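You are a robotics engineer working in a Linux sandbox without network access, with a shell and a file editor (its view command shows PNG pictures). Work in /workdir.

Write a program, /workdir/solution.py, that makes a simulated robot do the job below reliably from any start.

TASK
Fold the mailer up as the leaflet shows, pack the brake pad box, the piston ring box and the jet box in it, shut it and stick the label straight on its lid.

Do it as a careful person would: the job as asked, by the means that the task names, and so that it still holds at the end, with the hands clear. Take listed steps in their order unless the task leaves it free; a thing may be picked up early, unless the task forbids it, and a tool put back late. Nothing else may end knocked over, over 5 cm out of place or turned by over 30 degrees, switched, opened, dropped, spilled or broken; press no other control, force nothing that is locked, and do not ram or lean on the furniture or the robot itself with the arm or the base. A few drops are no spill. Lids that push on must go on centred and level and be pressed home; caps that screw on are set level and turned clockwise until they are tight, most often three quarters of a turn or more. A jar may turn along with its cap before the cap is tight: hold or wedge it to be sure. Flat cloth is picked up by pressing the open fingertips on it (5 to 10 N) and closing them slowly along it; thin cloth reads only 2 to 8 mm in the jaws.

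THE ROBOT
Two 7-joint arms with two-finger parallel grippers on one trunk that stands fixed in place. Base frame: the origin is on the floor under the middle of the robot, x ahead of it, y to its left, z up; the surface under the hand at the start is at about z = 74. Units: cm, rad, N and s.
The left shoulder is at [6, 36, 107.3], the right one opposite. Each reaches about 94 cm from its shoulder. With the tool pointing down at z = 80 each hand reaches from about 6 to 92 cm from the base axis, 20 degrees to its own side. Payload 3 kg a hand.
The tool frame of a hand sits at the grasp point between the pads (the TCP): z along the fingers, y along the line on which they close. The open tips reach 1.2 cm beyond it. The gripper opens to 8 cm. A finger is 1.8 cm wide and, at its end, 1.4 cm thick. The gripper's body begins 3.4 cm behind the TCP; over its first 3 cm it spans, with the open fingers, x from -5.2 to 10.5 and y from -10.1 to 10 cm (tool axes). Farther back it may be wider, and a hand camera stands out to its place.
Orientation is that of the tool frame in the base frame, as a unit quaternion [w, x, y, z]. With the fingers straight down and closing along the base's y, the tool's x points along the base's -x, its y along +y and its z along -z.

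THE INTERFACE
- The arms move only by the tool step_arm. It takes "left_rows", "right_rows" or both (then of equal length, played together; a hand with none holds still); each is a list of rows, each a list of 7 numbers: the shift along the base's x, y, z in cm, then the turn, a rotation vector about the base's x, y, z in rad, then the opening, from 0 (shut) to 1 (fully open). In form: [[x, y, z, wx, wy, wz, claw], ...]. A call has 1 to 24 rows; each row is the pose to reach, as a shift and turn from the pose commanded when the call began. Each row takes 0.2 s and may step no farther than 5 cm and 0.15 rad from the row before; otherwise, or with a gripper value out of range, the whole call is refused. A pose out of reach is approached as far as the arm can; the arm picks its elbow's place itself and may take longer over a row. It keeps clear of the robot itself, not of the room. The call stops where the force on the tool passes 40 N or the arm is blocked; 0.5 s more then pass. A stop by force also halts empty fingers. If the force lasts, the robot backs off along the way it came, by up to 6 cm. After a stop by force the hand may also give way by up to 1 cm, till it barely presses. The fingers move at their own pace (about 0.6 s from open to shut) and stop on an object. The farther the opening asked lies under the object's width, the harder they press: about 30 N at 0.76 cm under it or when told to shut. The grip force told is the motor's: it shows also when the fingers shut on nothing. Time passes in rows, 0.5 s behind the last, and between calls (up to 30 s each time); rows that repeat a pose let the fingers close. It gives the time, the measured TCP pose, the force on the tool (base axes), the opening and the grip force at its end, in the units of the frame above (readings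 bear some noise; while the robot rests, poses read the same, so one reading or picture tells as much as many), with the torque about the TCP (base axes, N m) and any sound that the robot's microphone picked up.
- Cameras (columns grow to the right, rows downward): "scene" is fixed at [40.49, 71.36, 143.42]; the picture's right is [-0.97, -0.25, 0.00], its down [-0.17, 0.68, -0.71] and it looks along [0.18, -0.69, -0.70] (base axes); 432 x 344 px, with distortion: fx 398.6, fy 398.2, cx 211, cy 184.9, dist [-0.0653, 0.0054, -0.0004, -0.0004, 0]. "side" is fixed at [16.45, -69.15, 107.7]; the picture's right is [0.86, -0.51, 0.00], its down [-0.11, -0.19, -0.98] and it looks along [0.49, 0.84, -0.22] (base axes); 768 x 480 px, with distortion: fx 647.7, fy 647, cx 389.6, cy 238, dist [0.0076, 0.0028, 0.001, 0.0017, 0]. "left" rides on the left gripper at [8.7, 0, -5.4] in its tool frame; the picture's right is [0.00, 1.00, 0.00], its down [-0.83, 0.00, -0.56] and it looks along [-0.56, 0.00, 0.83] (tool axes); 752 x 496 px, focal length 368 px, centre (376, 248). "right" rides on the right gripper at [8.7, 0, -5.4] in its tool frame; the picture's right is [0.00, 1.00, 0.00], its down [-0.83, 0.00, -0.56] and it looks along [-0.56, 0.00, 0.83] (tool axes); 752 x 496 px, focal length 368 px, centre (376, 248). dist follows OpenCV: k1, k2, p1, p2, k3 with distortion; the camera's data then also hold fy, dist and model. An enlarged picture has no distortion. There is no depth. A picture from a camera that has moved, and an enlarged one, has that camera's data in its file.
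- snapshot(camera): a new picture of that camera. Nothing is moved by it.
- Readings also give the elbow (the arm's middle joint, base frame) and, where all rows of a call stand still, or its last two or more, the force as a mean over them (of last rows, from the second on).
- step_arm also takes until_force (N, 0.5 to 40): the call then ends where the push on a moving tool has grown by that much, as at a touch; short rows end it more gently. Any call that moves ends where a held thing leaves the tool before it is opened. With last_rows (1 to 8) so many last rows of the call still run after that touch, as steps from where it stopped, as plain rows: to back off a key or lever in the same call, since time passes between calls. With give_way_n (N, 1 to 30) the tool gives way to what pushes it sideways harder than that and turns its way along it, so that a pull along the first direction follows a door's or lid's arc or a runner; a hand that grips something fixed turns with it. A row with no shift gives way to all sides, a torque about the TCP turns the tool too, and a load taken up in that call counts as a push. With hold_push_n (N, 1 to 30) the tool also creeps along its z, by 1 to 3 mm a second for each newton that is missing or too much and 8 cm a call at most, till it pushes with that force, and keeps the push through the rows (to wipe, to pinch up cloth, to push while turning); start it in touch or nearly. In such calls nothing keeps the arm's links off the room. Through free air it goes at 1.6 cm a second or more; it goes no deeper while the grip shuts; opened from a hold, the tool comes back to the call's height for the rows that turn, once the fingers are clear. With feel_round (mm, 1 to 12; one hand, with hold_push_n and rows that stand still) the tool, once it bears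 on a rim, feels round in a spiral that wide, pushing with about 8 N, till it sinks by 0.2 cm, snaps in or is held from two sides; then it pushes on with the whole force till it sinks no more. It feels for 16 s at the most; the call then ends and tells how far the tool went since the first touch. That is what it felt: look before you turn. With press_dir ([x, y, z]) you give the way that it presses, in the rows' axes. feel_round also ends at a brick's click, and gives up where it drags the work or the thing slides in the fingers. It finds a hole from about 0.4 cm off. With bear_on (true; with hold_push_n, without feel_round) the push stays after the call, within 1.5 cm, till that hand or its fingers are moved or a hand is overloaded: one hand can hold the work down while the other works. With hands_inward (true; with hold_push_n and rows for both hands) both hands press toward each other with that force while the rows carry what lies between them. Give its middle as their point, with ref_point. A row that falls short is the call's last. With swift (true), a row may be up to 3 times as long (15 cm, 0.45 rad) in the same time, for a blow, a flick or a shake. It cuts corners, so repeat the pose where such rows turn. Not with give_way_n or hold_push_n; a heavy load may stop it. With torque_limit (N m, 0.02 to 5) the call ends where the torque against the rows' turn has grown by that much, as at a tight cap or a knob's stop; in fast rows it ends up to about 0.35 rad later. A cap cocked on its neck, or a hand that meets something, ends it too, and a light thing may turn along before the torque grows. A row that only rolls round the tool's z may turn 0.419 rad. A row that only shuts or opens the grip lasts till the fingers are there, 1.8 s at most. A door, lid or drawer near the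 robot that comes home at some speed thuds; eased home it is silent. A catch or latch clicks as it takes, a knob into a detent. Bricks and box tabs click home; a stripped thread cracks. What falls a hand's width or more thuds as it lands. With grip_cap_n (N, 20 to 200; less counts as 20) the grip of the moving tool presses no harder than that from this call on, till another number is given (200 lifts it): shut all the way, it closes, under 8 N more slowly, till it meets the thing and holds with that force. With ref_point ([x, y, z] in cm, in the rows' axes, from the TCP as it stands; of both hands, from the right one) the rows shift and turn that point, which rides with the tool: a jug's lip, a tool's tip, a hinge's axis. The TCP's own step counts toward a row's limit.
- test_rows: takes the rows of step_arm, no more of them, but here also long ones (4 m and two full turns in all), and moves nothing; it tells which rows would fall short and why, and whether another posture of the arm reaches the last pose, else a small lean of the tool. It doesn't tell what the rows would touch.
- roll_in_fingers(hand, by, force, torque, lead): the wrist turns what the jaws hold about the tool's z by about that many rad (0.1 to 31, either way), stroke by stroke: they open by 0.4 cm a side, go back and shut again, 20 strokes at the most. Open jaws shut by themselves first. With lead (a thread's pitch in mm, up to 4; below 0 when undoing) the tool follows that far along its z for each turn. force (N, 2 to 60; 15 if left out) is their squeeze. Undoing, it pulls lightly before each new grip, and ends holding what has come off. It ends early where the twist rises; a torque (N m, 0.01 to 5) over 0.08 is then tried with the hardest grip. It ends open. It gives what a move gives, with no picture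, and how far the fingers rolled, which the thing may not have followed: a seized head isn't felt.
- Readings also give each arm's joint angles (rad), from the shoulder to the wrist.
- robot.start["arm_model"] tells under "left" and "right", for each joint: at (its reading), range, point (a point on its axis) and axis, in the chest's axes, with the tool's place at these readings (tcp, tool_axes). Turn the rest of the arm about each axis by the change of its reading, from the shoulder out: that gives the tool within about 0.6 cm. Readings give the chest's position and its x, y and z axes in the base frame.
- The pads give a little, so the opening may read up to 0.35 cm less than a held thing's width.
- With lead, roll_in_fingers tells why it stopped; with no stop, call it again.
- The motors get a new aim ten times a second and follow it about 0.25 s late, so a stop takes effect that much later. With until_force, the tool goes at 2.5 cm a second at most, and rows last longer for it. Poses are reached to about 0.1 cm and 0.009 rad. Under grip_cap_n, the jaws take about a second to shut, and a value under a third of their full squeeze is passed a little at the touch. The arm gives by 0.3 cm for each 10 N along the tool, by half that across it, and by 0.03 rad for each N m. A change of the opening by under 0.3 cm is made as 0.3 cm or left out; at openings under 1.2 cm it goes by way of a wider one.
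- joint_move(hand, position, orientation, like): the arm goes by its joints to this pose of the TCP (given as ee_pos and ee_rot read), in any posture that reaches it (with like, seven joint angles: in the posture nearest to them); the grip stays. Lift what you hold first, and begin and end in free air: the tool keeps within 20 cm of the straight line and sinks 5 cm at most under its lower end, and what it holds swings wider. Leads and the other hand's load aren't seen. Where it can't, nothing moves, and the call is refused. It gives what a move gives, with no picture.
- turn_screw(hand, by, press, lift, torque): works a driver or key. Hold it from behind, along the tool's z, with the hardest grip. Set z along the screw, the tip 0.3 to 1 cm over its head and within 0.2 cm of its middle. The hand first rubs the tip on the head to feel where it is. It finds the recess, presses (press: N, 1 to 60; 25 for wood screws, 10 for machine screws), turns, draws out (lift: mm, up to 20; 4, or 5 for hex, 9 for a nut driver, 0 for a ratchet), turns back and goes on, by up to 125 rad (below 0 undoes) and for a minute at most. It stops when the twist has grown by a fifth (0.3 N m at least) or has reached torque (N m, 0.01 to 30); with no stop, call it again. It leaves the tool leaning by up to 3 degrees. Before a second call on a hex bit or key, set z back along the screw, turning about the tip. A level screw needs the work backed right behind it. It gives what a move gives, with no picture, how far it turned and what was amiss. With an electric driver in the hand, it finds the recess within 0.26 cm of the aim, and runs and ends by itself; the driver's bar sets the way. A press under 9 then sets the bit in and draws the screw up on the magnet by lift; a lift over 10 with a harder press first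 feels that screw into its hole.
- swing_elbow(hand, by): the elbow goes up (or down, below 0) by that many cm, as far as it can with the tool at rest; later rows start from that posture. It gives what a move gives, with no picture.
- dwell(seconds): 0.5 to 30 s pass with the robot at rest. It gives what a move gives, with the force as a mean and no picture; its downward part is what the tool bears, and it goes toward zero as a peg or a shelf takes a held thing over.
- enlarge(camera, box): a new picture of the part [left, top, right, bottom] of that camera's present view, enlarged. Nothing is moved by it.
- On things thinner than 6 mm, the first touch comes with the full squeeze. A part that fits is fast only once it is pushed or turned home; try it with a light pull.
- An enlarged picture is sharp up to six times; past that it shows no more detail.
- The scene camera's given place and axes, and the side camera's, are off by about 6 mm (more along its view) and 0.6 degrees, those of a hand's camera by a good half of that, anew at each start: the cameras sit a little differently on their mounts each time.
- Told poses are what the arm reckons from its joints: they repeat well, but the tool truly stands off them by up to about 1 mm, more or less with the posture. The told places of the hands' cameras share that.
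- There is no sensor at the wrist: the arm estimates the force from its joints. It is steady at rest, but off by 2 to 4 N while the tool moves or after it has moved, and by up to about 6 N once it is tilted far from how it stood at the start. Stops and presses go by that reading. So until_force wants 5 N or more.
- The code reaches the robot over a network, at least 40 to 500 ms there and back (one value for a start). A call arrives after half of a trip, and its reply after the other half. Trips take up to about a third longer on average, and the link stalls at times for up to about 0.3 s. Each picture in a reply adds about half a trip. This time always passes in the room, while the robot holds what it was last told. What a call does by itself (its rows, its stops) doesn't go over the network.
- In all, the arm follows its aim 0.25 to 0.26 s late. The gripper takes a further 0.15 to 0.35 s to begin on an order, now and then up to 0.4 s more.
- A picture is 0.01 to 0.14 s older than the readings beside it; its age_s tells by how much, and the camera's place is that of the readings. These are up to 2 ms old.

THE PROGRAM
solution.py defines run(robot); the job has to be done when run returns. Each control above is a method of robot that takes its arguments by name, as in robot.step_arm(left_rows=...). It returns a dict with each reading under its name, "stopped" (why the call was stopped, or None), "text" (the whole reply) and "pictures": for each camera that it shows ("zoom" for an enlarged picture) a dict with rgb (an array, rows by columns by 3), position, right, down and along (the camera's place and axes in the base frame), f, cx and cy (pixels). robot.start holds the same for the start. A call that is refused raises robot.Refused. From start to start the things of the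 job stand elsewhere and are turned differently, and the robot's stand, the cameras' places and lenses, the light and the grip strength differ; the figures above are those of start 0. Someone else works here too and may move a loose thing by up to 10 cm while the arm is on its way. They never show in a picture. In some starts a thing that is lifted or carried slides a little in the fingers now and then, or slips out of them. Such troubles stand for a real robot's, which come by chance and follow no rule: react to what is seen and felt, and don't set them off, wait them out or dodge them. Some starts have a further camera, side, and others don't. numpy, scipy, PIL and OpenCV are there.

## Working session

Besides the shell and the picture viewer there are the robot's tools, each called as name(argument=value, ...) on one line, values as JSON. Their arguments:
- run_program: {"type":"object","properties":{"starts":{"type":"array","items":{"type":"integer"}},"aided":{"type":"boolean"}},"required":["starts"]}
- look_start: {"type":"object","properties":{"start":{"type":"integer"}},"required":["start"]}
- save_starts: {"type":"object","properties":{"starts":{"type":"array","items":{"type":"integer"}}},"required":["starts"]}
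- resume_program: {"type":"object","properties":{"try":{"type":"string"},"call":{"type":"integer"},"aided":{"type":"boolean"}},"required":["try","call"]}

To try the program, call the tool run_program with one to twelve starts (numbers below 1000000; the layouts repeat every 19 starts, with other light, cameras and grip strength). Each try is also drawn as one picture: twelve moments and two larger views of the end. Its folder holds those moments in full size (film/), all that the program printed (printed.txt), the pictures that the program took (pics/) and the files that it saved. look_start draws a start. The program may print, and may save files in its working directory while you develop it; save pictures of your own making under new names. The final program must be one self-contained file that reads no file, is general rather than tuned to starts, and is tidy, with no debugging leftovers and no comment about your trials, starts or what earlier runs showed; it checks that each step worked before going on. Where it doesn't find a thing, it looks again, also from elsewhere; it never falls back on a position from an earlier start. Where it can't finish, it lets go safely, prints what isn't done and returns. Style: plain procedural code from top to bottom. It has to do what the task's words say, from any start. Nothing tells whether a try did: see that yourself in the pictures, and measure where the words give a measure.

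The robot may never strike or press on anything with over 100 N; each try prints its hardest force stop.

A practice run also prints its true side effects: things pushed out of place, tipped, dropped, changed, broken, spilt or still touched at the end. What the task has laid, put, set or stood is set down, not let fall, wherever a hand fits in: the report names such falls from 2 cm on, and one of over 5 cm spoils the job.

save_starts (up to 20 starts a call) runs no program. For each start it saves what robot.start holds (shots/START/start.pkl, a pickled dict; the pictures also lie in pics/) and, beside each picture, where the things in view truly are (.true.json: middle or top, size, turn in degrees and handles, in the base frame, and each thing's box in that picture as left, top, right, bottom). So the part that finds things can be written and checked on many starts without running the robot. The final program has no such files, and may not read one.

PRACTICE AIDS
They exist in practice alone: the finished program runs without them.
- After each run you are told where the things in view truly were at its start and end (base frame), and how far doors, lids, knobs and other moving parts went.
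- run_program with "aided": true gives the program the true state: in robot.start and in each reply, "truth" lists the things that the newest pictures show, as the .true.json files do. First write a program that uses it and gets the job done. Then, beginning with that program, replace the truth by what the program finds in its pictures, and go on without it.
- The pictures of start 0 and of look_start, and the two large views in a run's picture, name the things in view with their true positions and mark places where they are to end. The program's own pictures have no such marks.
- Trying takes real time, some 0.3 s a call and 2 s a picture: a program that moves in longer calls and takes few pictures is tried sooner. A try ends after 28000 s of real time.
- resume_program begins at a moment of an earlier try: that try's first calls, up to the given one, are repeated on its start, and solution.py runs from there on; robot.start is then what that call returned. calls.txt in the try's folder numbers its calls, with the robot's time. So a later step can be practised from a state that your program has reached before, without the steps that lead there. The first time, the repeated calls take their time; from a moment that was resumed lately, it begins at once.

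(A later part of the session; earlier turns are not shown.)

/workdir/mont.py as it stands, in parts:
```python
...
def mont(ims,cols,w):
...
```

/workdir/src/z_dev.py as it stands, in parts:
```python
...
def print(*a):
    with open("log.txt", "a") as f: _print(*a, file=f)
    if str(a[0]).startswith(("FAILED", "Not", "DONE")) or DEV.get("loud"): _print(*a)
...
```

View /workdir/runs/128_start181/film.png

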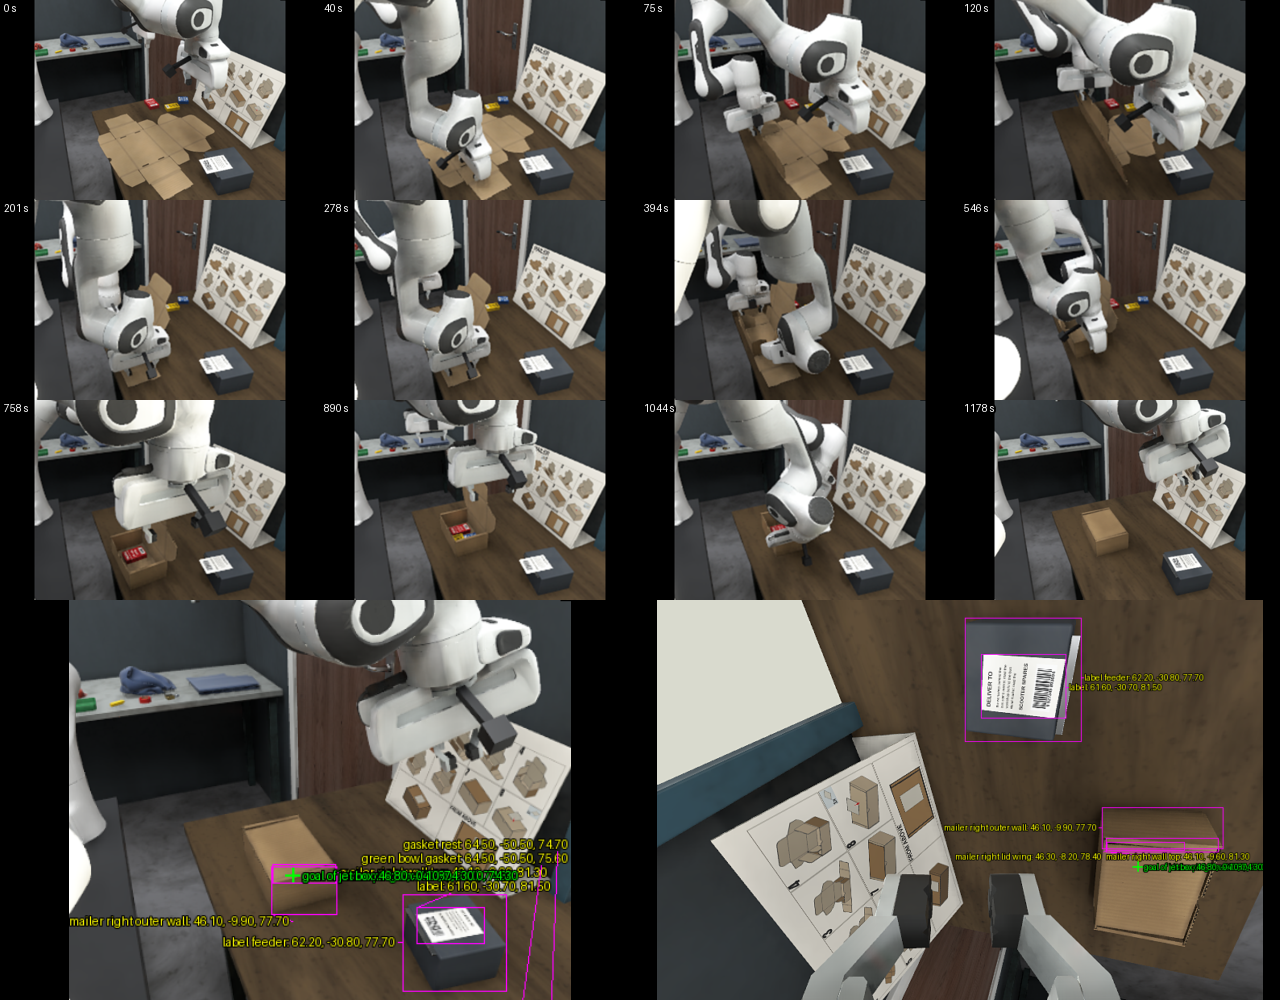

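```bash
cd /workdir && cat probe.py; cat mont.py; python3 - <<'EOF'
from mont import *
import cv2
ims=[cv2.imread('runs/128_start181/pics/%s_right.png'%n)[40:400,150:600] for n in (461,472,482)]
cv2.imwrite('v/a.png',mont(ims,3,430))
EOF
ls runs | grep -E "start(10|29|48|105|124|143|162)$" | tail; cat src/z_dev.py | head -90
```

```text
import numpy as np, cv2
def run(robot):
    t = robot.start["text"]
    print(" | ".join(l for l in t.split("\n") if not l.startswith(("chest", "truth", "left_wrist", "right_wrist", "left_ee_rot", "right_ee_rot", "left_elbow", "right_elbow")))[:1400])
    ims = [cv2.resize(robot.snapshot(camera=c)["pictures"][c]["rgb"], (640, 420)) for c in ("left", "right", "scene", "side")]
    cv2.imwrite("p.jpg", np.vstack([np.hstack(ims[:2]), np.hstack(ims[2:])])[:, :, ::-1])
import sys,pickle,numpy as np,cv2
def mont(ims,cols,w):
    out=[]
    for im in ims:
        h=int(w*0.66)
        s=min(w/im.shape[1],h/im.shape[0])
        r=cv2.resize(im,None,fx=s,fy=s,interpolation=cv2.INTER_AREA)
        c=np.zeros((h,w,3),np.uint8); c[:r.shape[0],:r.shape[1]]=r[:h,:w]; out.append(c)
    while len(out)%cols: out.append(np.zeros_like(out[0]))
    return np.vstack([np.hstack(out[i:i+cols]) for i in range(0,len(out),cols)])
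if __name__=='__main__':
    for cam in ['scene','side','left','right']:
        ims=[pickle.load(open(f'shots/{s}/start.pkl','rb'))['pictures'][cam]['rgb'][:,:,::-1] for s in range(19)]
        cv2.imwrite(f'v/all_{cam}.png',mont(ims,4,480))
060_start10
061_start10
067_start10
076_start29
083_start105
099_start124
108_start143
120_start162


# ---------------------------------------------------------------- dev only
import pickle, base64, zlib, traceback
np.set_printoptions(precision=1, suppress=True, linewidth=200)
_print = print
def print(*a):
    with open("log.txt", "a") as f: _print(*a, file=f)
    if str(a[0]).startswith(("FAILED", "Not", "DONE")) or DEV.get("loud"): _print(*a)
DEV = {"n": 0, "ims": [], "cams": {}}
ABBR = {"front wall": "F", "back wall": "B", "lid": "lid", "tuck flap": "flap"}
for _s in ("left", "right"):
    for _k, _v in (("front ear", "fe"), ("back ear", "be"), ("outer wall", "o"), ("wall top", "t"), ("inner wall", "i"), ("lid wing", "w")):
        ABBR[_s + " " + _k] = _s[0].upper() + _v


class Counter:
    def __init__(self, robot): self.r = robot; self.Refused = robot.Refused; self.start = robot.start
    def __getattr__(self, name):
        def call(**kw):
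            out = getattr(self.r, name)(**kw); DEV["n"] += 1
            if name in ("step_arm", "joint_move", "swing_elbow"):
                with open("joints.txt", "a") as f:
                    _print(DEV["n"], traceback.extract_stack()[-4].name, *np.round(np.concatenate([out[h + k] for h in ("left", "right") for k in ("_joint angles", "_ee_pos", "_ee_rot")]), 3).tolist(), file=f)
                lines = [l for l in out["text"].split("\n") if l and not l.startswith(("clock", "left_", "right_", "chest", "left joints", "right joints", "truth"))]
                t = " ".join(lines)
                if (out["stopped"] and "until_force" not in kw) or any(w in t for w in ("short", "sound", "heard", "click", "thud")):
                    print("  #%d" % DEV["n"], (out["stopped"] or "")[:70], t.replace(out["stopped"] or "@", "").replace("; the commanded pose is now the measured one", "")[:200])
            return out
        return call


def note(tag, pic=True, at=(0, 0, 7), r=22, **kw):
    if not DEV.get("notes", True): return
    robot = state["robot"]; name = DEV.get("cam", "side")
    c = DEV["cams"].get(name) or DEV["cams"]["scene"]; name = name if name in DEV["cams"] else "scene"
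    p = apply(job["box"], at) - c["position"]; z = p @ c["along"]
    u = vec(c["cx"] + c["f"] * (p @ c["right"]) / z, c["cy"] + c["f"] * (p @ c["down"]) / z); s = r * c["f"] / z
    H, W = c["size"]; b = [max(0, u[0] - s), max(0, u[1] - s * .68), min(W, u[0] + s), min(H, u[1] + s * .68)]
    o = robot.enlarge(camera=name, box=[int(x) for x in b]); tr = o.get("truth", []); DEV["truth"] = {t["name"]: t for t in tr}
    txt = " ".join("%s=%.0f" % (ABBR.get(t["name"][7:], t["name"]), t["now"]) for t in sorted(tr, key=lambda t: t["name"]) if abs(t.get("now", 0)) > 1.5)
    txt = " ".join(w for w in txt.split() if w not in ("Li=98", "Ri=98", "Lo=90", "Ro=90", "Lt=81", "Rt=81", "Lbe=90", "Rbe=90", "Lfe=90", "Rfe=90", "F=90"))
    m = DEV["truth"].get("mailer")
    if m: txt += " M=%s" % np.array([*apply(inverse(job["box"]), m["centre"]), wrap(m["yaw"] + 90 - yaw_of(job["box"]), 180), m["tilt"]])
    if m and DEV.get("boxes"):
        F = upright(*m["centre"][:2], 74, yaw_of(job["box"]) + wrap(m["yaw"] + 90 - yaw_of(job["box"]), 180))
        txt += " " + " ".join("%s%s" % (k[0], np.round(apply(inverse(F), DEV["truth"][k]["centre"]), 2).tolist()) for k in CARTONS if k in DEV["truth"] and in_mailer(DEV["truth"][k]["centre"]))
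    print("[%d] %s: %s | L%s %.2f R%s %.2f" % (DEV["n"], tag, txt, np.round(force(LEFT)).astype(int), opening(LEFT), np.round(force(RIGHT)).astype(int), opening(RIGHT)),
          *["%s=%s" % (k, np.round(v, 2)) for k, v in kw.items()])
    save_ck(str(DEV["n"]))
    if pic:
        im = cv2.resize(np.ascontiguousarray(o["pictures"]["zoom"]["rgb"][:, :, ::-1]), (440, 300), interpolation=cv2.INTER_AREA)
        cv2.putText(im, "%d %s" % (DEV["n"], tag), (4, 16), 0, 0.55, (0, 255, 255), 1, cv2.LINE_AA)
        DEV["ims"].append(im); k = (len(DEV["ims"]) - 1) // 9; I = DEV["ims"][k * 9:]; I = I + [I[0] * 0] * (-len(I) % 3)
        cv2.imwrite("m%d.jpg" % k, np.vstack([np.hstack(I[i:i + 3]) for i in range(0, len(I), 3)]))


def run(robot):
    if RESUME:
        ck = pickle.loads(zlib.decompress(base64.b64decode(RESUME)))
        DEV.update(n=ck["n"], cams=ck["cams"]); begin(Counter(robot))
        job.update(ck["job"]); mount.update(ck["mount"]); aim.update(ck["aim"]); jaws.update(ck["jaws"]); pins.update(ck.get("pins", {}))
    else:
        for k in ("side", "scene"):
            p = robot.start["pictures"].get(k)
            if p: DEV["cams"][k] = {**{q: np.array(p[q], float) for q in ("position", "right", "down", "along", "f", "cx", "cy")}, "size": p["rgb"].shape[:2]}
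        begin(Counter(robot))
    DEV.update(OPTS)
    for name in STAGES:
        try: eval(name if "(" in name else name + "()")
        except (Failed, robot.Refused) as e:
            print("FAILED in", name, e, [f.lineno for f in traceback.extract_tb(e.__traceback__)][2:]); DEV["notes"] = True; note("failed"); return
        save_ck("".join(ch for ch in name.replace(" ", "2") if ch.isalnum() or ch in "_-"))


    print("DONE", DEV["n"])


def save_ck(name):
    pickle.dump(dict(n=DEV["n"], cams=DEV["cams"], job={k: v for k, v in job.items() if k != "survey"}, mount=mount, aim=aim, jaws=jaws, pins=pins), open("ck_%s.pkl" % name, "wb"))


def arms(tag=""):
    r = state["reply"]
    print(tag, *["%s j%s e%s f%s" % (n[0], np.round(r[n + "_joint angles"], 2).tolist(), np.round(r[n + "_elbow"]).astype(int), np.round(r[n + "_contact_force"]).astype(int)) for n in ("left", "right")])
```

View /workdir/v/a.png

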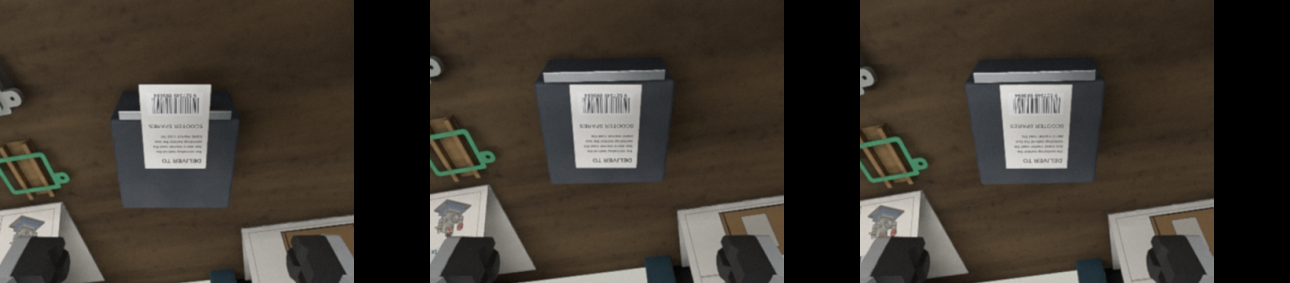

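```bash
cd /workdir && cat > solution.py <<'EOF'
import numpy as np, cv2
def run(robot):
    t = robot.start["text"]
    print(" | ".join(l for l in t.split("\n") if not l.startswith(("chest", "truth", "left_", "right_wrist", "right_elbow")))[:1000])
    o = robot.snapshot(camera="right")
    print([(k["name"], k["centre"], k.get("tilt")) for k in o.get("truth", []) if "label" in k["name"]])
    ims = [cv2.resize(o["pictures"]["right"]["rgb"], (640, 420)), cv2.resize(robot.enlarge(camera="scene", box=[240, 180, 420, 310])["pictures"]["zoom"]["rgb"], (640, 420))]
    cv2.imwrite("p.jpg", np.hstack(ims)[:, :, ::-1])
EOF
```

```text
(no output)
```

resume_program(try="128_start181", call=413, aided=true)

```text
start 181: the program ran to its end; ended at 1103 s after 2 calls; force stops 0; side effects: none; picture: runs/129_start181/film.png
truly, at the start (base frame, cm): mailer middle [43.2, -5.6, 74.1], turned -82.0 degrees; brake pad box middle [59.4, 22.4, 74.9], turned 0.0 degrees; mailer inside top [43.6, -5.5, 74.3], turned -82.0 degrees; piston ring box middle [75.8, 19.4, 74.8], turned -114.0 degrees; jet box middle [67.3, 15.3, 74.8], turned -96.0 degrees; label middle [58.5, -30.2, 81.5], turned -100.0 degrees; label feeder middle [62.5, -30.9, 77.7], turned -100.0 degrees; mailer right back ear middle [54.3, -16.4, 74.1], turned to 0.0 degrees (shut 90.0, open 0.0); mailer right lid wing middle [63.8, -14.2, 74.1], turned to 0.0 degrees (shut 90.0, open 0.0); mailer right outer wall middle [45.0, -18.8, 74.1], turned to 0.0 degrees (shut 90.0, open 0.0); mailer right wall top middle [45.5, -22.7, 74.1], turned to 0.0 degrees (shut 90.0, open 0.0); mailer right inner wall middle [46.1, -26.5, 74.1], turned to 0.0 degrees (shut 90.0, open 0.0);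 mailer back wall middle [52.8, -4.2, 74.1], turned to -0.0 degrees (shut 90.0, open 0.0); mailer lid middle [62.3, -2.9, 74.1], turned to -0.0 degrees (shut 90.0, open 0.0); mailer right front ear middle [35.4, -19.0, 74.1], turned to -0.0 degrees (shut 90.0, open 0.0); mailer tuck flap middle [71.4, -1.7, 74.1], turned to -0.0 degrees (shut 90.0, open 0.0)
truly, at the end (base frame, cm): mailer middle [46.4, -0.1, 74.1], turned -92.0 degrees; brake pad box middle [46.6, 3.7, 75.2], turned 88.0 degrees; mailer inside top [46.8, -0.1, 74.3], turned -92.0 degrees; piston ring box middle [48.6, -3.7, 75.1], turned -93.0 degrees; jet box middle [43.7, -2.9, 75.1], turned -2.0 degrees; label middle [61.9, -30.8, 81.6], turned -101.0 degrees; label feeder middle [62.5, -30.9, 77.7], turned -100.0 degrees; mailer right back ear middle [49.5, -9.7, 77.5], turned to 90.0 degrees (shut 90.0, open 0.0); mailer right wall top middle [46.1, -9.6, 81.3], turned to 88.3 degrees (shut 90.0, open 0.0); washed float bowl middle [53.0, -50.5, 75.8], turned -90.0 degrees; mailer right outer wall middle [46.1, -9.9, 77.7], turned to 89.6 degrees (shut 90.0, open 0.0); mailer right inner wall middle [46.1, -9.2, 77.8], turned to 91.1 degrees (shut 90.0, open 0.0); mailer right lid wing middle [46.3, -8.2, 78.4], turned to 103.1 degrees (shut 90.0, open 0.0); green bowl gasket middle [64.5, -50.5, 75.6], turned -90.0 degrees; gasket rest middle [64.5, -50.5, 74.7], turned -90.0 degrees; mailer right front ear middle [42.7, -9.5, 77.6], turned to 90.0 degrees (shut 90.0, open 0.0)
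truly, parts that move: mailer right back ear turns from 90 (shut) to 0 (open) degrees: 0 at the start, 0 to 172 on the way, 90 at the end; mailer right lid wing turns from 90 (shut) to 0 (open) degrees: 0 at the start, -5.2 to 172 on the way, 103.1 at the end; mailer right outer wall turns from 90 (shut) to 0 (open) degrees: 0 at the start, -1.2 to 90.7 on the way, 89.6 at the end; mailer right wall top turns from 90 (shut) to 0 (open) degrees: 0 at the start, -0.3 to 99.3 on the way, 88.3 at the end; mailer right inner wall turns from 90 (shut) to 0 (open) degrees: 0 at the start, 0 to 110.2 on the way, 91.1 at the end; mailer back wall turns from 90 (shut) to 0 (open) degrees: -0 at the start, -0 to 133.3 on the way, 90.7 at the end; mailer lid turns from 90 (shut) to 0 (open) degrees: -0 at the start, -7.7 to 91.5 on the way, 91.5 at the end; mailer right front ear turns from 90 (shut) to 0 (open) degrees: -0 at the start, -47.3 to 172 on the way, 90 at the end
clock: 1101.5 | right_ee_pos: [55.69, -29.59, 83.67] | right_ee_rot: [0.114, -0.633, 0.754, -0.13] | right_contact_force: [0.1, -1.0, 0.6] | right_mean force: [0.08, -1.14, 0.59] | right_opening: 0.0 | right_finger_force: 28.6 | right_joint angles: [-0.115, 0.305, 0.103, 2.461, -1.169, 0.082, -0.265] | right joints allow a turn about the tool's z of: [4.189, -3.491]
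[('label', [61.9, -30.8, 81.6], 1), ('label feeder', [62.5, -30.9, 77.7], 0)]
```

resume_program(try="128_start181", call=414, aided=true)

```text
start 181: the program ran to its end; ended at 1107 s after 2 calls; force stops 0; side effects: none; picture: runs/130_start181/film.png
truly, at the start (base frame, cm): mailer middle [43.2, -5.6, 74.1], turned -82.0 degrees; brake pad box middle [59.4, 22.4, 74.9], turned 0.0 degrees; mailer inside top [43.6, -5.5, 74.3], turned -82.0 degrees; piston ring box middle [75.8, 19.4, 74.8], turned -114.0 degrees; jet box middle [67.3, 15.3, 74.8], turned -96.0 degrees; label middle [58.5, -30.2, 81.5], turned -100.0 degrees; label feeder middle [62.5, -30.9, 77.7], turned -100.0 degrees; mailer right back ear middle [54.3, -16.4, 74.1], turned to 0.0 degrees (shut 90.0, open 0.0); mailer right lid wing middle [63.8, -14.2, 74.1], turned to 0.0 degrees (shut 90.0, open 0.0); mailer right outer wall middle [45.0, -18.8, 74.1], turned to 0.0 degrees (shut 90.0, open 0.0); mailer right wall top middle [45.5, -22.7, 74.1], turned to 0.0 degrees (shut 90.0, open 0.0); mailer right inner wall middle [46.1, -26.5, 74.1], turned to 0.0 degrees (shut 90.0, open 0.0); mailer back wall middle [52.8, -4.2, 74.1], turned to -0.0 degrees (shut 90.0, open 0.0); mailer lid middle [62.3, -2.9, 74.1], turned to -0.0 degrees (shut 90.0, open 0.0); mailer right front ear middle [35.4, -19.0, 74.1], turned to -0.0 degrees (shut 90.0, open 0.0); mailer tuck flap middle [71.4, -1.7, 74.1], turned to -0.0 degrees (shut 90.0, open 0.0)
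truly, at the end (base frame, cm): mailer middle [46.4, -0.1, 74.1], turned -92.0 degrees; label middle [61.9, -30.8, 81.6], turned -101.0 degrees; label feeder middle [62.5, -30.9, 77.7], turned -100.0 degrees; mailer right wall top middle [46.1, -9.6, 81.3], turned to 88.3 degrees (shut 90.0, open 0.0); washed float bowl middle [53.0, -50.5, 75.8], turned -90.0 degrees; mailer right outer wall middle [46.1, -9.9, 77.7], turned to 89.6 degrees (shut 90.0, open 0.0); green bowl gasket middle [64.5, -50.5, 75.6], turned -90.0 degrees; mailer right inner wall middle [46.1, -9.2, 77.8], turned to 91.1 degrees (shut 90.0, open 0.0); gasket rest middle [64.5, -50.5, 74.7], turned -90.0 degrees; washed carburettor body middle [40.6, -50.5, 78.1], turned -90.0 degrees; mailer back wall middle [52.5, -0.3, 77.7], turned to 90.7 degrees (shut 90.0, open 0.0); mailer left wall top middle [46.6, 9.4, 81.3], turned to 88.0 degrees (shut 90.0, open 0.0); mailer lid middle [46.4, -0.1, 81.0], turned to 91.5 degrees (shut 90.0, open 0.0); mailer left outer wall middle [46.6, 9.8, 77.7], turned to 89.6 degrees (shut 90.0, open 0.0); ring float middle [65.0, -61.5, 74.8], turned -90.0 degrees; mailer left lid wing middle [46.7, 8.3, 78.4], turned to 96.9 degrees (shut 90.0, open 0.0)
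truly, parts that move: mailer right back ear turns from 90 (shut) to 0 (open) degrees: 0 at the start, 0 to 0 on the way, 0 at the end; mailer right lid wing turns from 90 (shut) to 0 (open) degrees: 0 at the start, 0 to 0 on the way, 0 at the end; mailer right outer wall turns from 90 (shut) to 0 (open) degrees: 0 at the start, 0 to 89.6 on the way, 89.6 at the end; mailer right wall top turns from 90 (shut) to 0 (open) degrees: 0 at the start, 0 to 88.3 on the way, 88.3 at the end; mailer right inner wall turns from 90 (shut) to 0 (open) degrees: 0 at the start, 0 to 91.1 on the way, 91.1 at the end; mailer back wall turns from 90 (shut) to 0 (open) degrees: -0 at the start, -0 to 90.7 on the way, 90.7 at the end; mailer lid turns from 90 (shut) to 0 (open) degrees: -0 at the start, -0 to 91.5 on the way, 91.5 at the end; mailer right front ear turns from 90 (shut) to 0 (open) degrees: -0 at the start, -0 to -0 on the way, -0 at the end
clock: 1105.3 | right_ee_pos: [56.94, -29.84, 87.41] | right_ee_rot: [0.114, -0.633, 0.754, -0.13] | right_contact_force: [0.3, -0.5, 0.4] | right_opening: 0.0 | right_finger_force: 28.6 | right_joint angles: [-0.248, 0.216, 0.267, 2.494, -0.862, 0.145, -0.557] | right joints allow a turn about the tool's z of: [4.189, -3.316]
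[('label', [61.9, -30.8, 81.6], 1), ('label feeder', [62.5, -30.9, 77.7], 0)]
```

resume_program(try="128_start181", call=415, aided=true)

```text
start 181: the program ran to its end; ended at 1110 s after 2 calls; force stops 0; side effects: none; picture: runs/131_start181/film.png
truly, at the start (base frame, cm): mailer middle [43.2, -5.6, 74.1], turned -82.0 degrees; brake pad box middle [59.4, 22.4, 74.9], turned 0.0 degrees; mailer inside top [43.6, -5.5, 74.3], turned -82.0 degrees; piston ring box middle [75.8, 19.4, 74.8], turned -114.0 degrees; jet box middle [67.3, 15.3, 74.8], turned -96.0 degrees; label middle [58.5, -30.2, 81.5], turned -100.0 degrees; label feeder middle [62.5, -30.9, 77.7], turned -100.0 degrees; mailer right back ear middle [54.3, -16.4, 74.1], turned to 0.0 degrees (shut 90.0, open 0.0); mailer right lid wing middle [63.8, -14.2, 74.1], turned to 0.0 degrees (shut 90.0, open 0.0); mailer right outer wall middle [45.0, -18.8, 74.1], turned to 0.0 degrees (shut 90.0, open 0.0); mailer right wall top middle [45.5, -22.7, 74.1], turned to 0.0 degrees (shut 90.0, open 0.0); mailer right inner wall middle [46.1, -26.5, 74.1], turned to 0.0 degrees (shut 90.0, open 0.0); mailer back wall middle [52.8, -4.2, 74.1], turned to -0.0 degrees (shut 90.0, open 0.0); mailer lid middle [62.3, -2.9, 74.1], turned to -0.0 degrees (shut 90.0, open 0.0); mailer right front ear middle [35.4, -19.0, 74.1], turned to -0.0 degrees (shut 90.0, open 0.0); mailer tuck flap middle [71.4, -1.7, 74.1], turned to -0.0 degrees (shut 90.0, open 0.0)
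truly, at the end (base frame, cm): mailer middle [46.4, -0.1, 74.1], turned -92.0 degrees; label middle [61.9, -30.8, 81.6], turned -101.0 degrees; label feeder middle [62.5, -30.9, 77.7], turned -100.0 degrees; mailer right wall top middle [46.1, -9.6, 81.3], turned to 88.3 degrees (shut 90.0, open 0.0); washed float bowl middle [53.0, -50.5, 75.8], turned -90.0 degrees; mailer right outer wall middle [46.1, -9.9, 77.7], turned to 89.6 degrees (shut 90.0, open 0.0); green bowl gasket middle [64.5, -50.5, 75.6], turned -90.0 degrees; mailer right inner wall middle [46.1, -9.2, 77.8], turned to 91.1 degrees (shut 90.0, open 0.0); mailer right lid wing middle [46.3, -8.2, 78.4], turned to 103.1 degrees (shut 90.0, open 0.0); gasket rest middle [64.5, -50.5, 74.7], turned -90.0 degrees; mailer left wall top middle [46.6, 9.4, 81.3], turned to 88.0 degrees (shut 90.0, open 0.0); washed carburettor body middle [40.6, -50.5, 78.1], turned -90.0 degrees; mailer back wall middle [52.5, -0.3, 77.7], turned to 90.7 degrees (shut 90.0, open 0.0); mailer lid middle [46.4, -0.1, 81.0], turned to 91.5 degrees (shut 90.0, open 0.0); mailer left outer wall middle [46.6, 9.8, 77.7], turned to 89.6 degrees (shut 90.0, open 0.0); mailer left lid wing middle [46.7, 8.3, 78.4], turned to 96.9 degrees (shut 90.0, open 0.0)
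truly, parts that move: mailer right back ear turns from 90 (shut) to 0 (open) degrees: 0 at the start, 0 to 0 on the way, 0 at the end; mailer right lid wing turns from 90 (shut) to 0 (open) degrees: 0 at the start, 0 to 103.1 on the way, 103.1 at the end; mailer right outer wall turns from 90 (shut) to 0 (open) degrees: 0 at the start, 0 to 89.6 on the way, 89.6 at the end; mailer right wall top turns from 90 (shut) to 0 (open) degrees: 0 at the start, 0 to 88.3 on the way, 88.3 at the end; mailer right inner wall turns from 90 (shut) to 0 (open) degrees: 0 at the start, 0 to 91.1 on the way, 91.1 at the end; mailer back wall turns from 90 (shut) to 0 (open) degrees: -0 at the start, -0 to 90.7 on the way, 90.7 at the end; mailer lid turns from 90 (shut) to 0 (open) degrees: -0 at the start, -0 to 91.5 on the way, 91.5 at the end; mailer right front ear turns from 90 (shut) to 0 (open) degrees: -0 at the start, -0 to -0 on the way, -0 at the end
clock: 1108.0 | right_ee_pos: [57.71, -29.94, 94.61] | right_ee_rot: [0.114, -0.633, 0.754, -0.13] | right_contact_force: [-1.2, -0.3, 0.1] | right_opening: 0.0 | right_finger_force: 28.6 | right_joint angles: [-0.365, 0.024, 0.459, 2.524, -0.353, 0.274, -0.979] | right joints allow a turn about the tool's z of: [2.967, -2.618]
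[('label', [61.9, -30.8, 81.6], 1), ('label feeder', [62.5, -30.9, 77.7], 0)]
```

resume_program(try="128_start181", call=411, aided=true)

```text
start 181: the program ran to its end; ended at 1094 s after 2 calls; force stops 0; side effects: none; picture: runs/132_start181/film.png
truly, at the start (base frame, cm): mailer middle [43.2, -5.6, 74.1], turned -82.0 degrees; brake pad box middle [59.4, 22.4, 74.9], turned 0.0 degrees; mailer inside top [43.6, -5.5, 74.3], turned -82.0 degrees; piston ring box middle [75.8, 19.4, 74.8], turned -114.0 degrees; jet box middle [67.3, 15.3, 74.8], turned -96.0 degrees; label middle [58.5, -30.2, 81.5], turned -100.0 degrees; label feeder middle [62.5, -30.9, 77.7], turned -100.0 degrees; mailer right back ear middle [54.3, -16.4, 74.1], turned to 0.0 degrees (shut 90.0, open 0.0); mailer right lid wing middle [63.8, -14.2, 74.1], turned to 0.0 degrees (shut 90.0, open 0.0); mailer right outer wall middle [45.0, -18.8, 74.1], turned to 0.0 degrees (shut 90.0, open 0.0); mailer right wall top middle [45.5, -22.7, 74.1], turned to 0.0 degrees (shut 90.0, open 0.0); mailer right inner wall middle [46.1, -26.5, 74.1], turned to 0.0 degrees (shut 90.0, open 0.0); mailer back wall middle [52.8, -4.2, 74.1], turned to -0.0 degrees (shut 90.0, open 0.0); mailer lid middle [62.3, -2.9, 74.1], turned to -0.0 degrees (shut 90.0, open 0.0); mailer right front ear middle [35.4, -19.0, 74.1], turned to -0.0 degrees (shut 90.0, open 0.0); mailer tuck flap middle [71.4, -1.7, 74.1], turned to -0.0 degrees (shut 90.0, open 0.0)
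truly, at the end (base frame, cm): mailer middle [46.4, -0.1, 74.1], turned -92.0 degrees; brake pad box middle [46.6, 3.7, 75.2], turned 88.0 degrees; mailer inside top [46.8, -0.1, 74.3], turned -92.0 degrees; piston ring box middle [48.6, -3.7, 75.1], turned -93.0 degrees; jet box middle [43.7, -2.9, 75.1], turned -2.0 degrees; label middle [58.5, -30.2, 81.5], turned -100.0 degrees; label feeder middle [62.5, -30.9, 77.7], turned -100.0 degrees; washed float bowl middle [53.0, -50.5, 75.8], turned -90.0 degrees; mailer right back ear middle [49.5, -9.7, 77.5], turned to 90.0 degrees (shut 90.0, open 0.0); green bowl gasket middle [64.5, -50.5, 75.6], turned -90.0 degrees; gasket rest middle [64.5, -50.5, 74.7], turned -90.0 degrees; mailer right wall top middle [46.1, -9.6, 81.3], turned to 88.3 degrees (shut 90.0, open 0.0); mailer right outer wall middle [46.1, -9.9, 77.7], turned to 89.6 degrees (shut 90.0, open 0.0); mailer right inner wall middle [46.1, -9.2, 77.8], turned to 91.1 degrees (shut 90.0, open 0.0); mailer right lid wing middle [46.3, -8.2, 78.4], turned to 103.1 degrees (shut 90.0, open 0.0); mailer right front ear middle [42.7, -9.5, 77.6], turned to 90.0 degrees (shut 90.0, open 0.0)
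truly, parts that move: mailer right back ear turns from 90 (shut) to 0 (open) degrees: 0 at the start, 0 to 172 on the way, 90 at the end; mailer right lid wing turns from 90 (shut) to 0 (open) degrees: 0 at the start, -5.2 to 172 on the way, 103.1 at the end; mailer right outer wall turns from 90 (shut) to 0 (open) degrees: 0 at the start, -1.2 to 90.7 on the way, 89.6 at the end; mailer right wall top turns from 90 (shut) to 0 (open) degrees: 0 at the start, -0.3 to 99.3 on the way, 88.3 at the end; mailer right inner wall turns from 90 (shut) to 0 (open) degrees: 0 at the start, 0 to 110.2 on the way, 91.1 at the end; mailer back wall turns from 90 (shut) to 0 (open) degrees: -0 at the start, -0 to 133.3 on the way, 90.7 at the end; mailer lid turns from 90 (shut) to 0 (open) degrees: -0 at the start, -7.7 to 91.5 on the way, 91.5 at the end; mailer right front ear turns from 90 (shut) to 0 (open) degrees: -0 at the start, -47.3 to 172 on the way, 90 at the end
clock: 1092.9 | right_ee_pos: [57.97, -29.97, 81.99] | right_ee_rot: [0.113, -0.631, 0.756, -0.133] | right_contact_force: [0.0, -0.5, 0.1] | right_opening: 7.99 | right_finger_force: 0.0 | right_joint angles: [-0.096, 0.394, 0.075, 2.372, -1.201, 0.082, -0.237] | right joints allow a turn about the tool's z of: [4.363, -3.491]
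[('label', [58.5, -30.2, 81.5], 0), ('label feeder', [62.5, -30.9, 77.7], 0)]
```

resume_program(try="128_start181", call=412, aided=true)

```text
start 181: the program ran to its end; ended at 1099 s after 2 calls; force stops 0; side effects: parcel label is still touched; picture: runs/133_start181/film.png
truly, at the start (base frame, cm): mailer middle [43.2, -5.6, 74.1], turned -82.0 degrees; brake pad box middle [59.4, 22.4, 74.9], turned 0.0 degrees; mailer inside top [43.6, -5.5, 74.3], turned -82.0 degrees; piston ring box middle [75.8, 19.4, 74.8], turned -114.0 degrees; jet box middle [67.3, 15.3, 74.8], turned -96.0 degrees; label middle [58.5, -30.2, 81.5], turned -100.0 degrees; label feeder middle [62.5, -30.9, 77.7], turned -100.0 degrees; mailer right back ear middle [54.3, -16.4, 74.1], turned to 0.0 degrees (shut 90.0, open 0.0); mailer right lid wing middle [63.8, -14.2, 74.1], turned to 0.0 degrees (shut 90.0, open 0.0); mailer right outer wall middle [45.0, -18.8, 74.1], turned to 0.0 degrees (shut 90.0, open 0.0); mailer right wall top middle [45.5, -22.7, 74.1], turned to 0.0 degrees (shut 90.0, open 0.0); mailer right inner wall middle [46.1, -26.5, 74.1], turned to 0.0 degrees (shut 90.0, open 0.0); mailer back wall middle [52.8, -4.2, 74.1], turned to -0.0 degrees (shut 90.0, open 0.0); mailer lid middle [62.3, -2.9, 74.1], turned to -0.0 degrees (shut 90.0, open 0.0); mailer right front ear middle [35.4, -19.0, 74.1], turned to -0.0 degrees (shut 90.0, open 0.0); mailer tuck flap middle [71.4, -1.7, 74.1], turned to -0.0 degrees (shut 90.0, open 0.0)
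truly, at the end (base frame, cm): label middle [59.1, -30.3, 82.7], turned -100.0 degrees; label feeder middle [62.5, -30.9, 77.7], turned -100.0 degrees; green bowl gasket middle [64.5, -50.5, 75.6], turned -90.0 degrees; washed float bowl middle [53.0, -50.5, 75.8], turned -90.0 degrees; gasket rest middle [64.5, -50.5, 74.7], turned -90.0 degrees; mailer right wall top middle [46.1, -9.6, 81.3], turned to 88.3 degrees (shut 90.0, open 0.0); mailer right outer wall middle [46.1, -9.9, 77.7], turned to 89.6 degrees (shut 90.0, open 0.0); mailer right inner wall middle [46.1, -9.2, 77.8], turned to 91.1 degrees (shut 90.0, open 0.0); washed carburettor body middle [40.6, -50.5, 78.1], turned -90.0 degrees; mailer back wall middle [52.5, -0.3, 77.7], turned to 90.7 degrees (shut 90.0, open 0.0); mailer left wall top middle [46.6, 9.4, 81.3], turned to 88.0 degrees (shut 90.0, open 0.0); mailer lid middle [46.4, -0.1, 81.0], turned to 91.5 degrees (shut 90.0, open 0.0); ring float middle [65.0, -61.5, 74.8], turned -90.0 degrees; mailer left outer wall middle [46.6, 9.8, 77.7], turned to 89.6 degrees (shut 90.0, open 0.0); mailer left lid wing middle [46.7, 8.3, 78.4], turned to 96.9 degrees (shut 90.0, open 0.0); mailer left inner wall middle [46.6, 9.0, 77.8], turned to 91.4 degrees (shut 90.0, open 0.0)
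truly, parts that move: mailer right back ear turns from 90 (shut) to 0 (open) degrees: 0 at the start, 0 to 0 on the way, 0 at the end; mailer right lid wing turns from 90 (shut) to 0 (open) degrees: 0 at the start, 0 to 0 on the way, 0 at the end; mailer right outer wall turns from 90 (shut) to 0 (open) degrees: 0 at the start, 0 to 89.6 on the way, 89.6 at the end; mailer right wall top turns from 90 (shut) to 0 (open) degrees: 0 at the start, 0 to 88.3 on the way, 88.3 at the end; mailer right inner wall turns from 90 (shut) to 0 (open) degrees: 0 at the start, 0 to 91.1 on the way, 91.1 at the end; mailer back wall turns from 90 (shut) to 0 (open) degrees: -0 at the start, -0 to 90.7 on the way, 90.7 at the end; mailer lid turns from 90 (shut) to 0 (open) degrees: -0 at the start, -0 to 91.5 on the way, 91.5 at the end; mailer right front ear turns from 90 (shut) to 0 (open) degrees: -0 at the start, -0 to -0 on the way, -0 at the end
clock: 1096.9 | right_ee_pos: [59.32, -30.19, 85.12] | right_ee_rot: [0.113, -0.632, 0.755, -0.131] | right_contact_force: [-2.1, -1.9, 4.1] | right_opening: 7.99 | right_finger_force: 0.3 | right_joint angles: [-0.215, 0.33, 0.218, 2.391, -0.967, 0.145, -0.475] | right joints allow a turn about the tool's z of: [4.189, -3.316]
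[('label', [59.1, -30.3, 82.7], 0), ('label feeder', [62.5, -30.9, 77.7], 0)]
```

```bash
cd /workdir && python3 - <<'EOF'
import cv2, numpy as np
ims=[cv2.resize(cv2.imread('runs/%d_start181/p.jpg'%n),None,fx=0.85,fy=0.85) for n in (132,133,129)]
cv2.imwrite('v/a.png',np.vstack(ims))
EOF
grep -h "label bent\|label pinched\|label lifted" runs/*/log.txt | sed -E 's/ (B|F|lid|flap|[LR](i|t|be|fe|o|w))=-?[0-9]+//g; s/M=\[[^]]*\]//' | awk '{$1="";print}' | sort | uniq -c | sort -k2,3 -k1,1nr | cut -c1-90 | awk 'NR%3==0' | head -60
```

```text
      1  label bent: b[-0.18, 4.7, 1.2] p[2.86, -3.45, 1.1] j[-2.36, -2.44, 1.1] | L[0 0 0
      1  label bent: | L[ 0 -3 0] 7.98 R[ 0 0 -2] 8.00
      1  label bent: | L[ 0 0 -2] 7.97 R[ 1 1 -2] 7.96
      1  label bent: | L[ 3 0 -2] 7.97 R[-1 -1 0] 7.96
      1  label bent: | L[-1 0 0] 8.00 R[-2 0 -1] 8.00
      1  label bent: | L[-1 1 2] 8.00 R[-1 1 -1] 7.97
      1  label bent: | L[-1 2 1] 7.96 R[-1 4 0] 7.99
      1  label bent: | L[0 1 1] 7.98 R[0 0 0] 7.98
      1  label bent: | L[1 2 2] 8.00 R[0 1 2] 7.97
      1  label lifted: b[-0.15, 4.4, 1.2] p[2.7, -2.91, 1.1] j[-2.31, -2.58, 1.1] | L[-2 0
      1  label lifted: | L[ 0 -1 0] 8.00 R[ 0 -1 1] 0.03
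      1  label lifted: | L[ 0 2 -1] 7.96 R[-2 0 -1] 0.04
      1  label lifted: | L[ 1 0 -2] 7.97 R[ 2 -1 -3] 0.03
      1  label lifted: | L[ 2 1 -1] 8.00 R[-1 -1 -1] 0.03
      1  label lifted: | L[-1 -1 2] 7.99 R[4 0 1] 0.03
      1  label lifted: | L[-2 -1 -2] 8.00 R[0 0 0] 0.03
      1  label lifted: | L[0 1 0] 7.98 R[1 1 0] 0.05
      1  label lifted: | L[0 2 2] 8.00 R[-1 0 -1] 0.03
      1  label pinched: b[-0.04, 4.0, 1.2] p[2.62, -3.31, 1.1] j[-2.39, -3.19, 1.1] | L[ 0
      1  label pinched: b[0.16, 3.91, 1.2] p[2.91, -3.1, 1.1] j[-2.1, -2.78, 1.1] | L[0 0 
      1  label pinched: | L[ 0 0 -1] 7.97 R[4 0 2] 0.03
      1  label pinched: | L[ 2 -1 0] 7.95 R[-2 0 0] 0.04
      1  label pinched: | L[ 3 2 -2] 8.00 R[ 0 -2 2] 0.03
      1  label pinched: | L[-1 0 0] 8.00 R[1 0 2] 0.04
      1  label pinched: | L[-2 -1 -2] 8.00 R[ 2 -1 5] 0.03
      1  label pinched: | L[0 1 0] 7.97 R[4 2 1] 0.03
      1  label pinched: | L[1 1 0] 8.00 R[1 4 3] 0.04
      1  label pinched: | L[1 3 1] 8.00 R[1 2 5] 0.05
```

View /workdir/v/a.png

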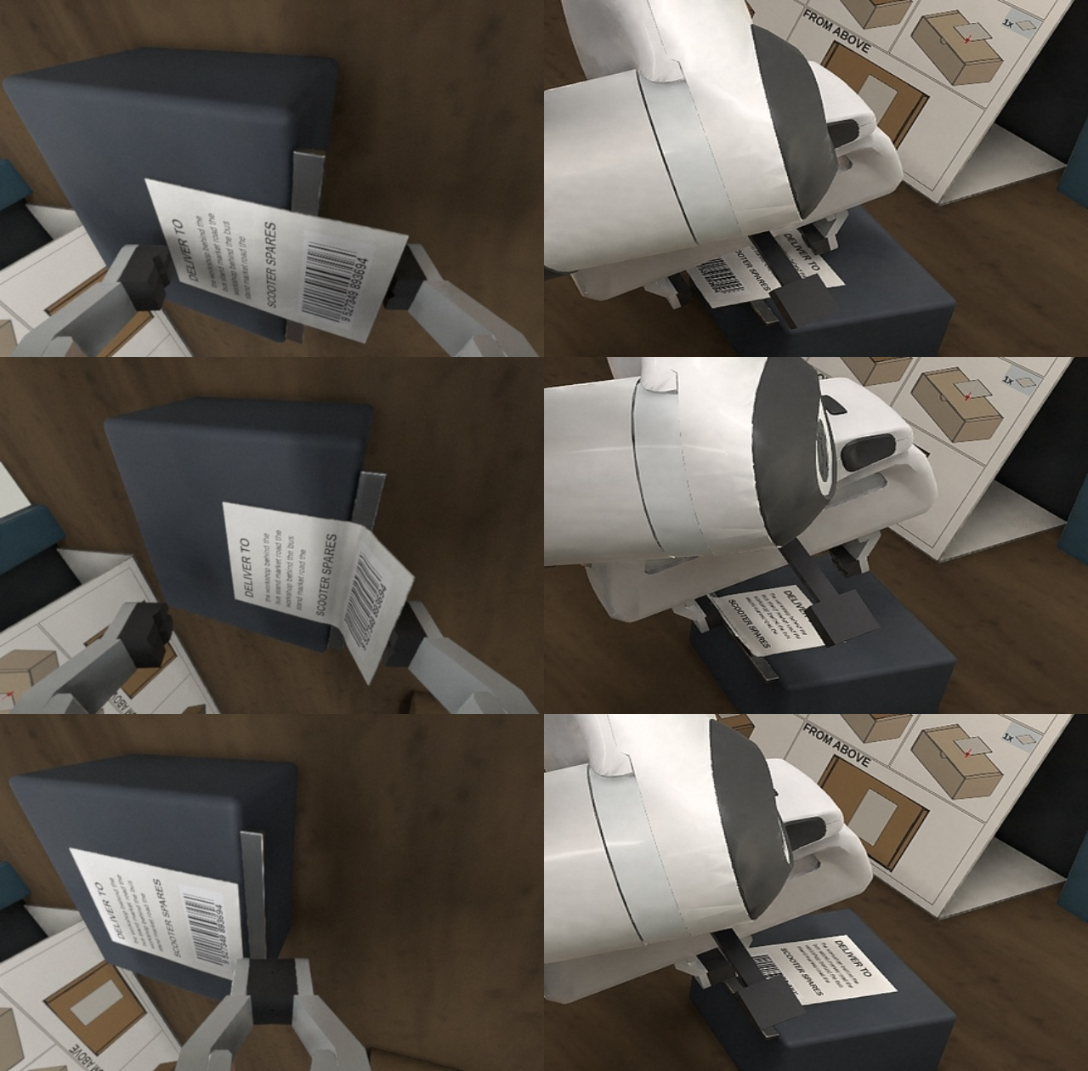

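```bash
cd /workdir && cat > probe_pinch.py <<'EOF'
import numpy as np, cv2
from scipy.spatial.transform import Rotation
CUTS = [4, 8, 11, 13, 14, 15, 16, 18]
def run(robot):
    w, x, y, z = robot.start["right_ee_rot"]
    Y = Rotation.from_quat([x, y, z, w]).as_matrix()[:, 1]
    widths = list(np.arange(7.5, -0.1, -0.5)) + [0, 0]
    ims, a = [], 0
    for b in CUTS:
        w0 = widths[a - 1] if a else 8
        o = robot.step_arm(right_rows=[[*map(float, Y * (w0 - k) / 2), 0, 0, 0, k / 8] for k in widths[a:b]])
        s = robot.snapshot(camera="right")
        print(b, o["stopped"], o["right_opening"], o["right_contact_force"], o["right_ee_pos"], o["right_joint angles"][4:], [(k["centre"], k.get("tilt")) for k in s.get("truth", []) if k["name"] == "label"])
        ims.append(cv2.resize(s["pictures"]["right"]["rgb"][150:470, 150:630], (360, 240))); a = b
    ims += [ims[0] * 0] * (-len(ims) % 4)
    cv2.imwrite("p.jpg", np.vstack([np.hstack(ims[i:i + 4]) for i in range(0, len(ims), 4)])[:, :, ::-1])
EOF
cp probe_pinch.py solution.py; python3 -c "
from scipy.spatial.transform import Rotation as R
print(R.from_quat([-0.632,0.755,-0.131,0.113]).as_matrix().round(2))"
```

```text
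[[-0.18 -0.93  0.34]
 [-0.98  0.17 -0.06]
 [-0.01 -0.34 -0.94]]
```

resume_program(try="128_start181", call=412, aided=true)

```text
start 181: the program ran to its end; ended at 1117 s after 16 calls; force stops 0; side effects: parcel label is still touched; picture: runs/134_start181/film.png
truly, at the start (base frame, cm): mailer middle [43.2, -5.6, 74.1], turned -82.0 degrees; brake pad box middle [59.4, 22.4, 74.9], turned 0.0 degrees; mailer inside top [43.6, -5.5, 74.3], turned -82.0 degrees; piston ring box middle [75.8, 19.4, 74.8], turned -114.0 degrees; jet box middle [67.3, 15.3, 74.8], turned -96.0 degrees; label middle [58.5, -30.2, 81.5], turned -100.0 degrees; label feeder middle [62.5, -30.9, 77.7], turned -100.0 degrees; mailer right back ear middle [54.3, -16.4, 74.1], turned to 0.0 degrees (shut 90.0, open 0.0); mailer right lid wing middle [63.8, -14.2, 74.1], turned to 0.0 degrees (shut 90.0, open 0.0); mailer right outer wall middle [45.0, -18.8, 74.1], turned to 0.0 degrees (shut 90.0, open 0.0); mailer right wall top middle [45.5, -22.7, 74.1], turned to 0.0 degrees (shut 90.0, open 0.0); mailer right inner wall middle [46.1, -26.5, 74.1], turned to 0.0 degrees (shut 90.0, open 0.0); mailer back wall middle [52.8, -4.2, 74.1], turned to -0.0 degrees (shut 90.0, open 0.0); mailer lid middle [62.3, -2.9, 74.1], turned to -0.0 degrees (shut 90.0, open 0.0); mailer right front ear middle [35.4, -19.0, 74.1], turned to -0.0 degrees (shut 90.0, open 0.0); mailer tuck flap middle [71.4, -1.7, 74.1], turned to -0.0 degrees (shut 90.0, open 0.0)
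truly, at the end (base frame, cm): mailer middle [46.4, -0.1, 74.1], turned -92.0 degrees; label middle [58.7, -30.2, 82.9], turned -100.0 degrees; label feeder middle [62.5, -30.9, 77.7], turned -100.0 degrees; mailer right wall top middle [46.1, -9.6, 81.3], turned to 88.3 degrees (shut 90.0, open 0.0); washed float bowl middle [53.0, -50.5, 75.8], turned -90.0 degrees; mailer right outer wall middle [46.1, -9.9, 77.7], turned to 89.6 degrees (shut 90.0, open 0.0); mailer right inner wall middle [46.1, -9.2, 77.8], turned to 91.1 degrees (shut 90.0, open 0.0); green bowl gasket middle [64.5, -50.5, 75.6], turned -90.0 degrees; gasket rest middle [64.5, -50.5, 74.7], turned -90.0 degrees; washed carburettor body middle [40.6, -50.5, 78.1], turned -90.0 degrees; mailer back wall middle [52.5, -0.3, 77.7], turned to 90.7 degrees (shut 90.0, open 0.0); mailer lid middle [46.4, -0.1, 81.0], turned to 91.5 degrees (shut 90.0, open 0.0); mailer left wall top middle [46.6, 9.4, 81.3], turned to 88.0 degrees (shut 90.0, open 0.0); mailer tuck flap middle [40.5, 0.1, 77.6], turned to 88.1 degrees (shut 90.0, open 0.0); mailer front wall middle [40.2, 0.1, 77.7], turned to 89.4 degrees (shut 90.0, open 0.0); ring float middle [65.0, -61.5, 74.8], turned -90.0 degrees
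truly, parts that move: mailer right back ear turns from 90 (shut) to 0 (open) degrees: 0 at the start, 0 to 0 on the way, 0 at the end; mailer right lid wing turns from 90 (shut) to 0 (open) degrees: 0 at the start, 0 to 0 on the way, 0 at the end; mailer right outer wall turns from 90 (shut) to 0 (open) degrees: 0 at the start, 0 to 89.6 on the way, 89.6 at the end; mailer right wall top turns from 90 (shut) to 0 (open) degrees: 0 at the start, 0 to 88.3 on the way, 88.3 at the end; mailer right inner wall turns from 90 (shut) to 0 (open) degrees: 0 at the start, 0 to 91.1 on the way, 91.1 at the end; mailer back wall turns from 90 (shut) to 0 (open) degrees: -0 at the start, -0 to 90.7 on the way, 90.7 at the end; mailer lid turns from 90 (shut) to 0 (open) degrees: -0 at the start, -0 to 91.5 on the way, 91.5 at the end; mailer right front ear turns from 90 (shut) to 0 (open) degrees: -0 at the start, -0 to -0 on the way, -0 at the end
4 None 6.0 [0.5, -1.0, 1.3] [58.48, -30.06, 84.7] [-1.004, 0.131, -0.435] [([59.1, -30.3, 82.8], 0)]
8 None 4.03 [0.8, -1.3, 0.5] [57.52, -29.9, 84.3] [-1.086, 0.108, -0.347] [([59.1, -30.3, 82.7], 0)]
11 None 2.5 [-0.1, -0.8, -0.2] [56.82, -29.8, 84.1] [-1.124, 0.098, -0.307] [([59.1, -30.3, 82.7], 0)]
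13 None 1.49 [0.8, -1.6, 0.6] [56.43, -29.69, 83.92] [-1.147, 0.093, -0.283] [([59.1, -30.3, 82.8], 0)]
14 None 0.98 [0.3, -0.4, 0.9] [56.2, -29.64, 83.82] [-1.164, 0.089, -0.264] [([59.1, -30.3, 82.8], 0)]
15 None 0.58 [-0.6, -0.8, 0.9] [55.92, -29.55, 83.71] [-1.183, 0.084, -0.248] [([59.1, -30.3, 82.7], 0)]
16 None 0.02 [-0.3, -1.0, 3.3] [55.71, -29.58, 83.73] [-1.18, 0.087, -0.25] [([58.7, -30.2, 82.9], 0)]
18 None 0.02 [-0.7, -1.2, 4.4] [55.71, -29.59, 83.73] [-1.182, 0.087, -0.25] [([58.7, -30.2, 82.9], 0)]
```

```bash
cd /workdir && sed 's/^CUTS = .*/CUTS = [18]/' probe_pinch.py > solution.py
```

```text
(no output)
```

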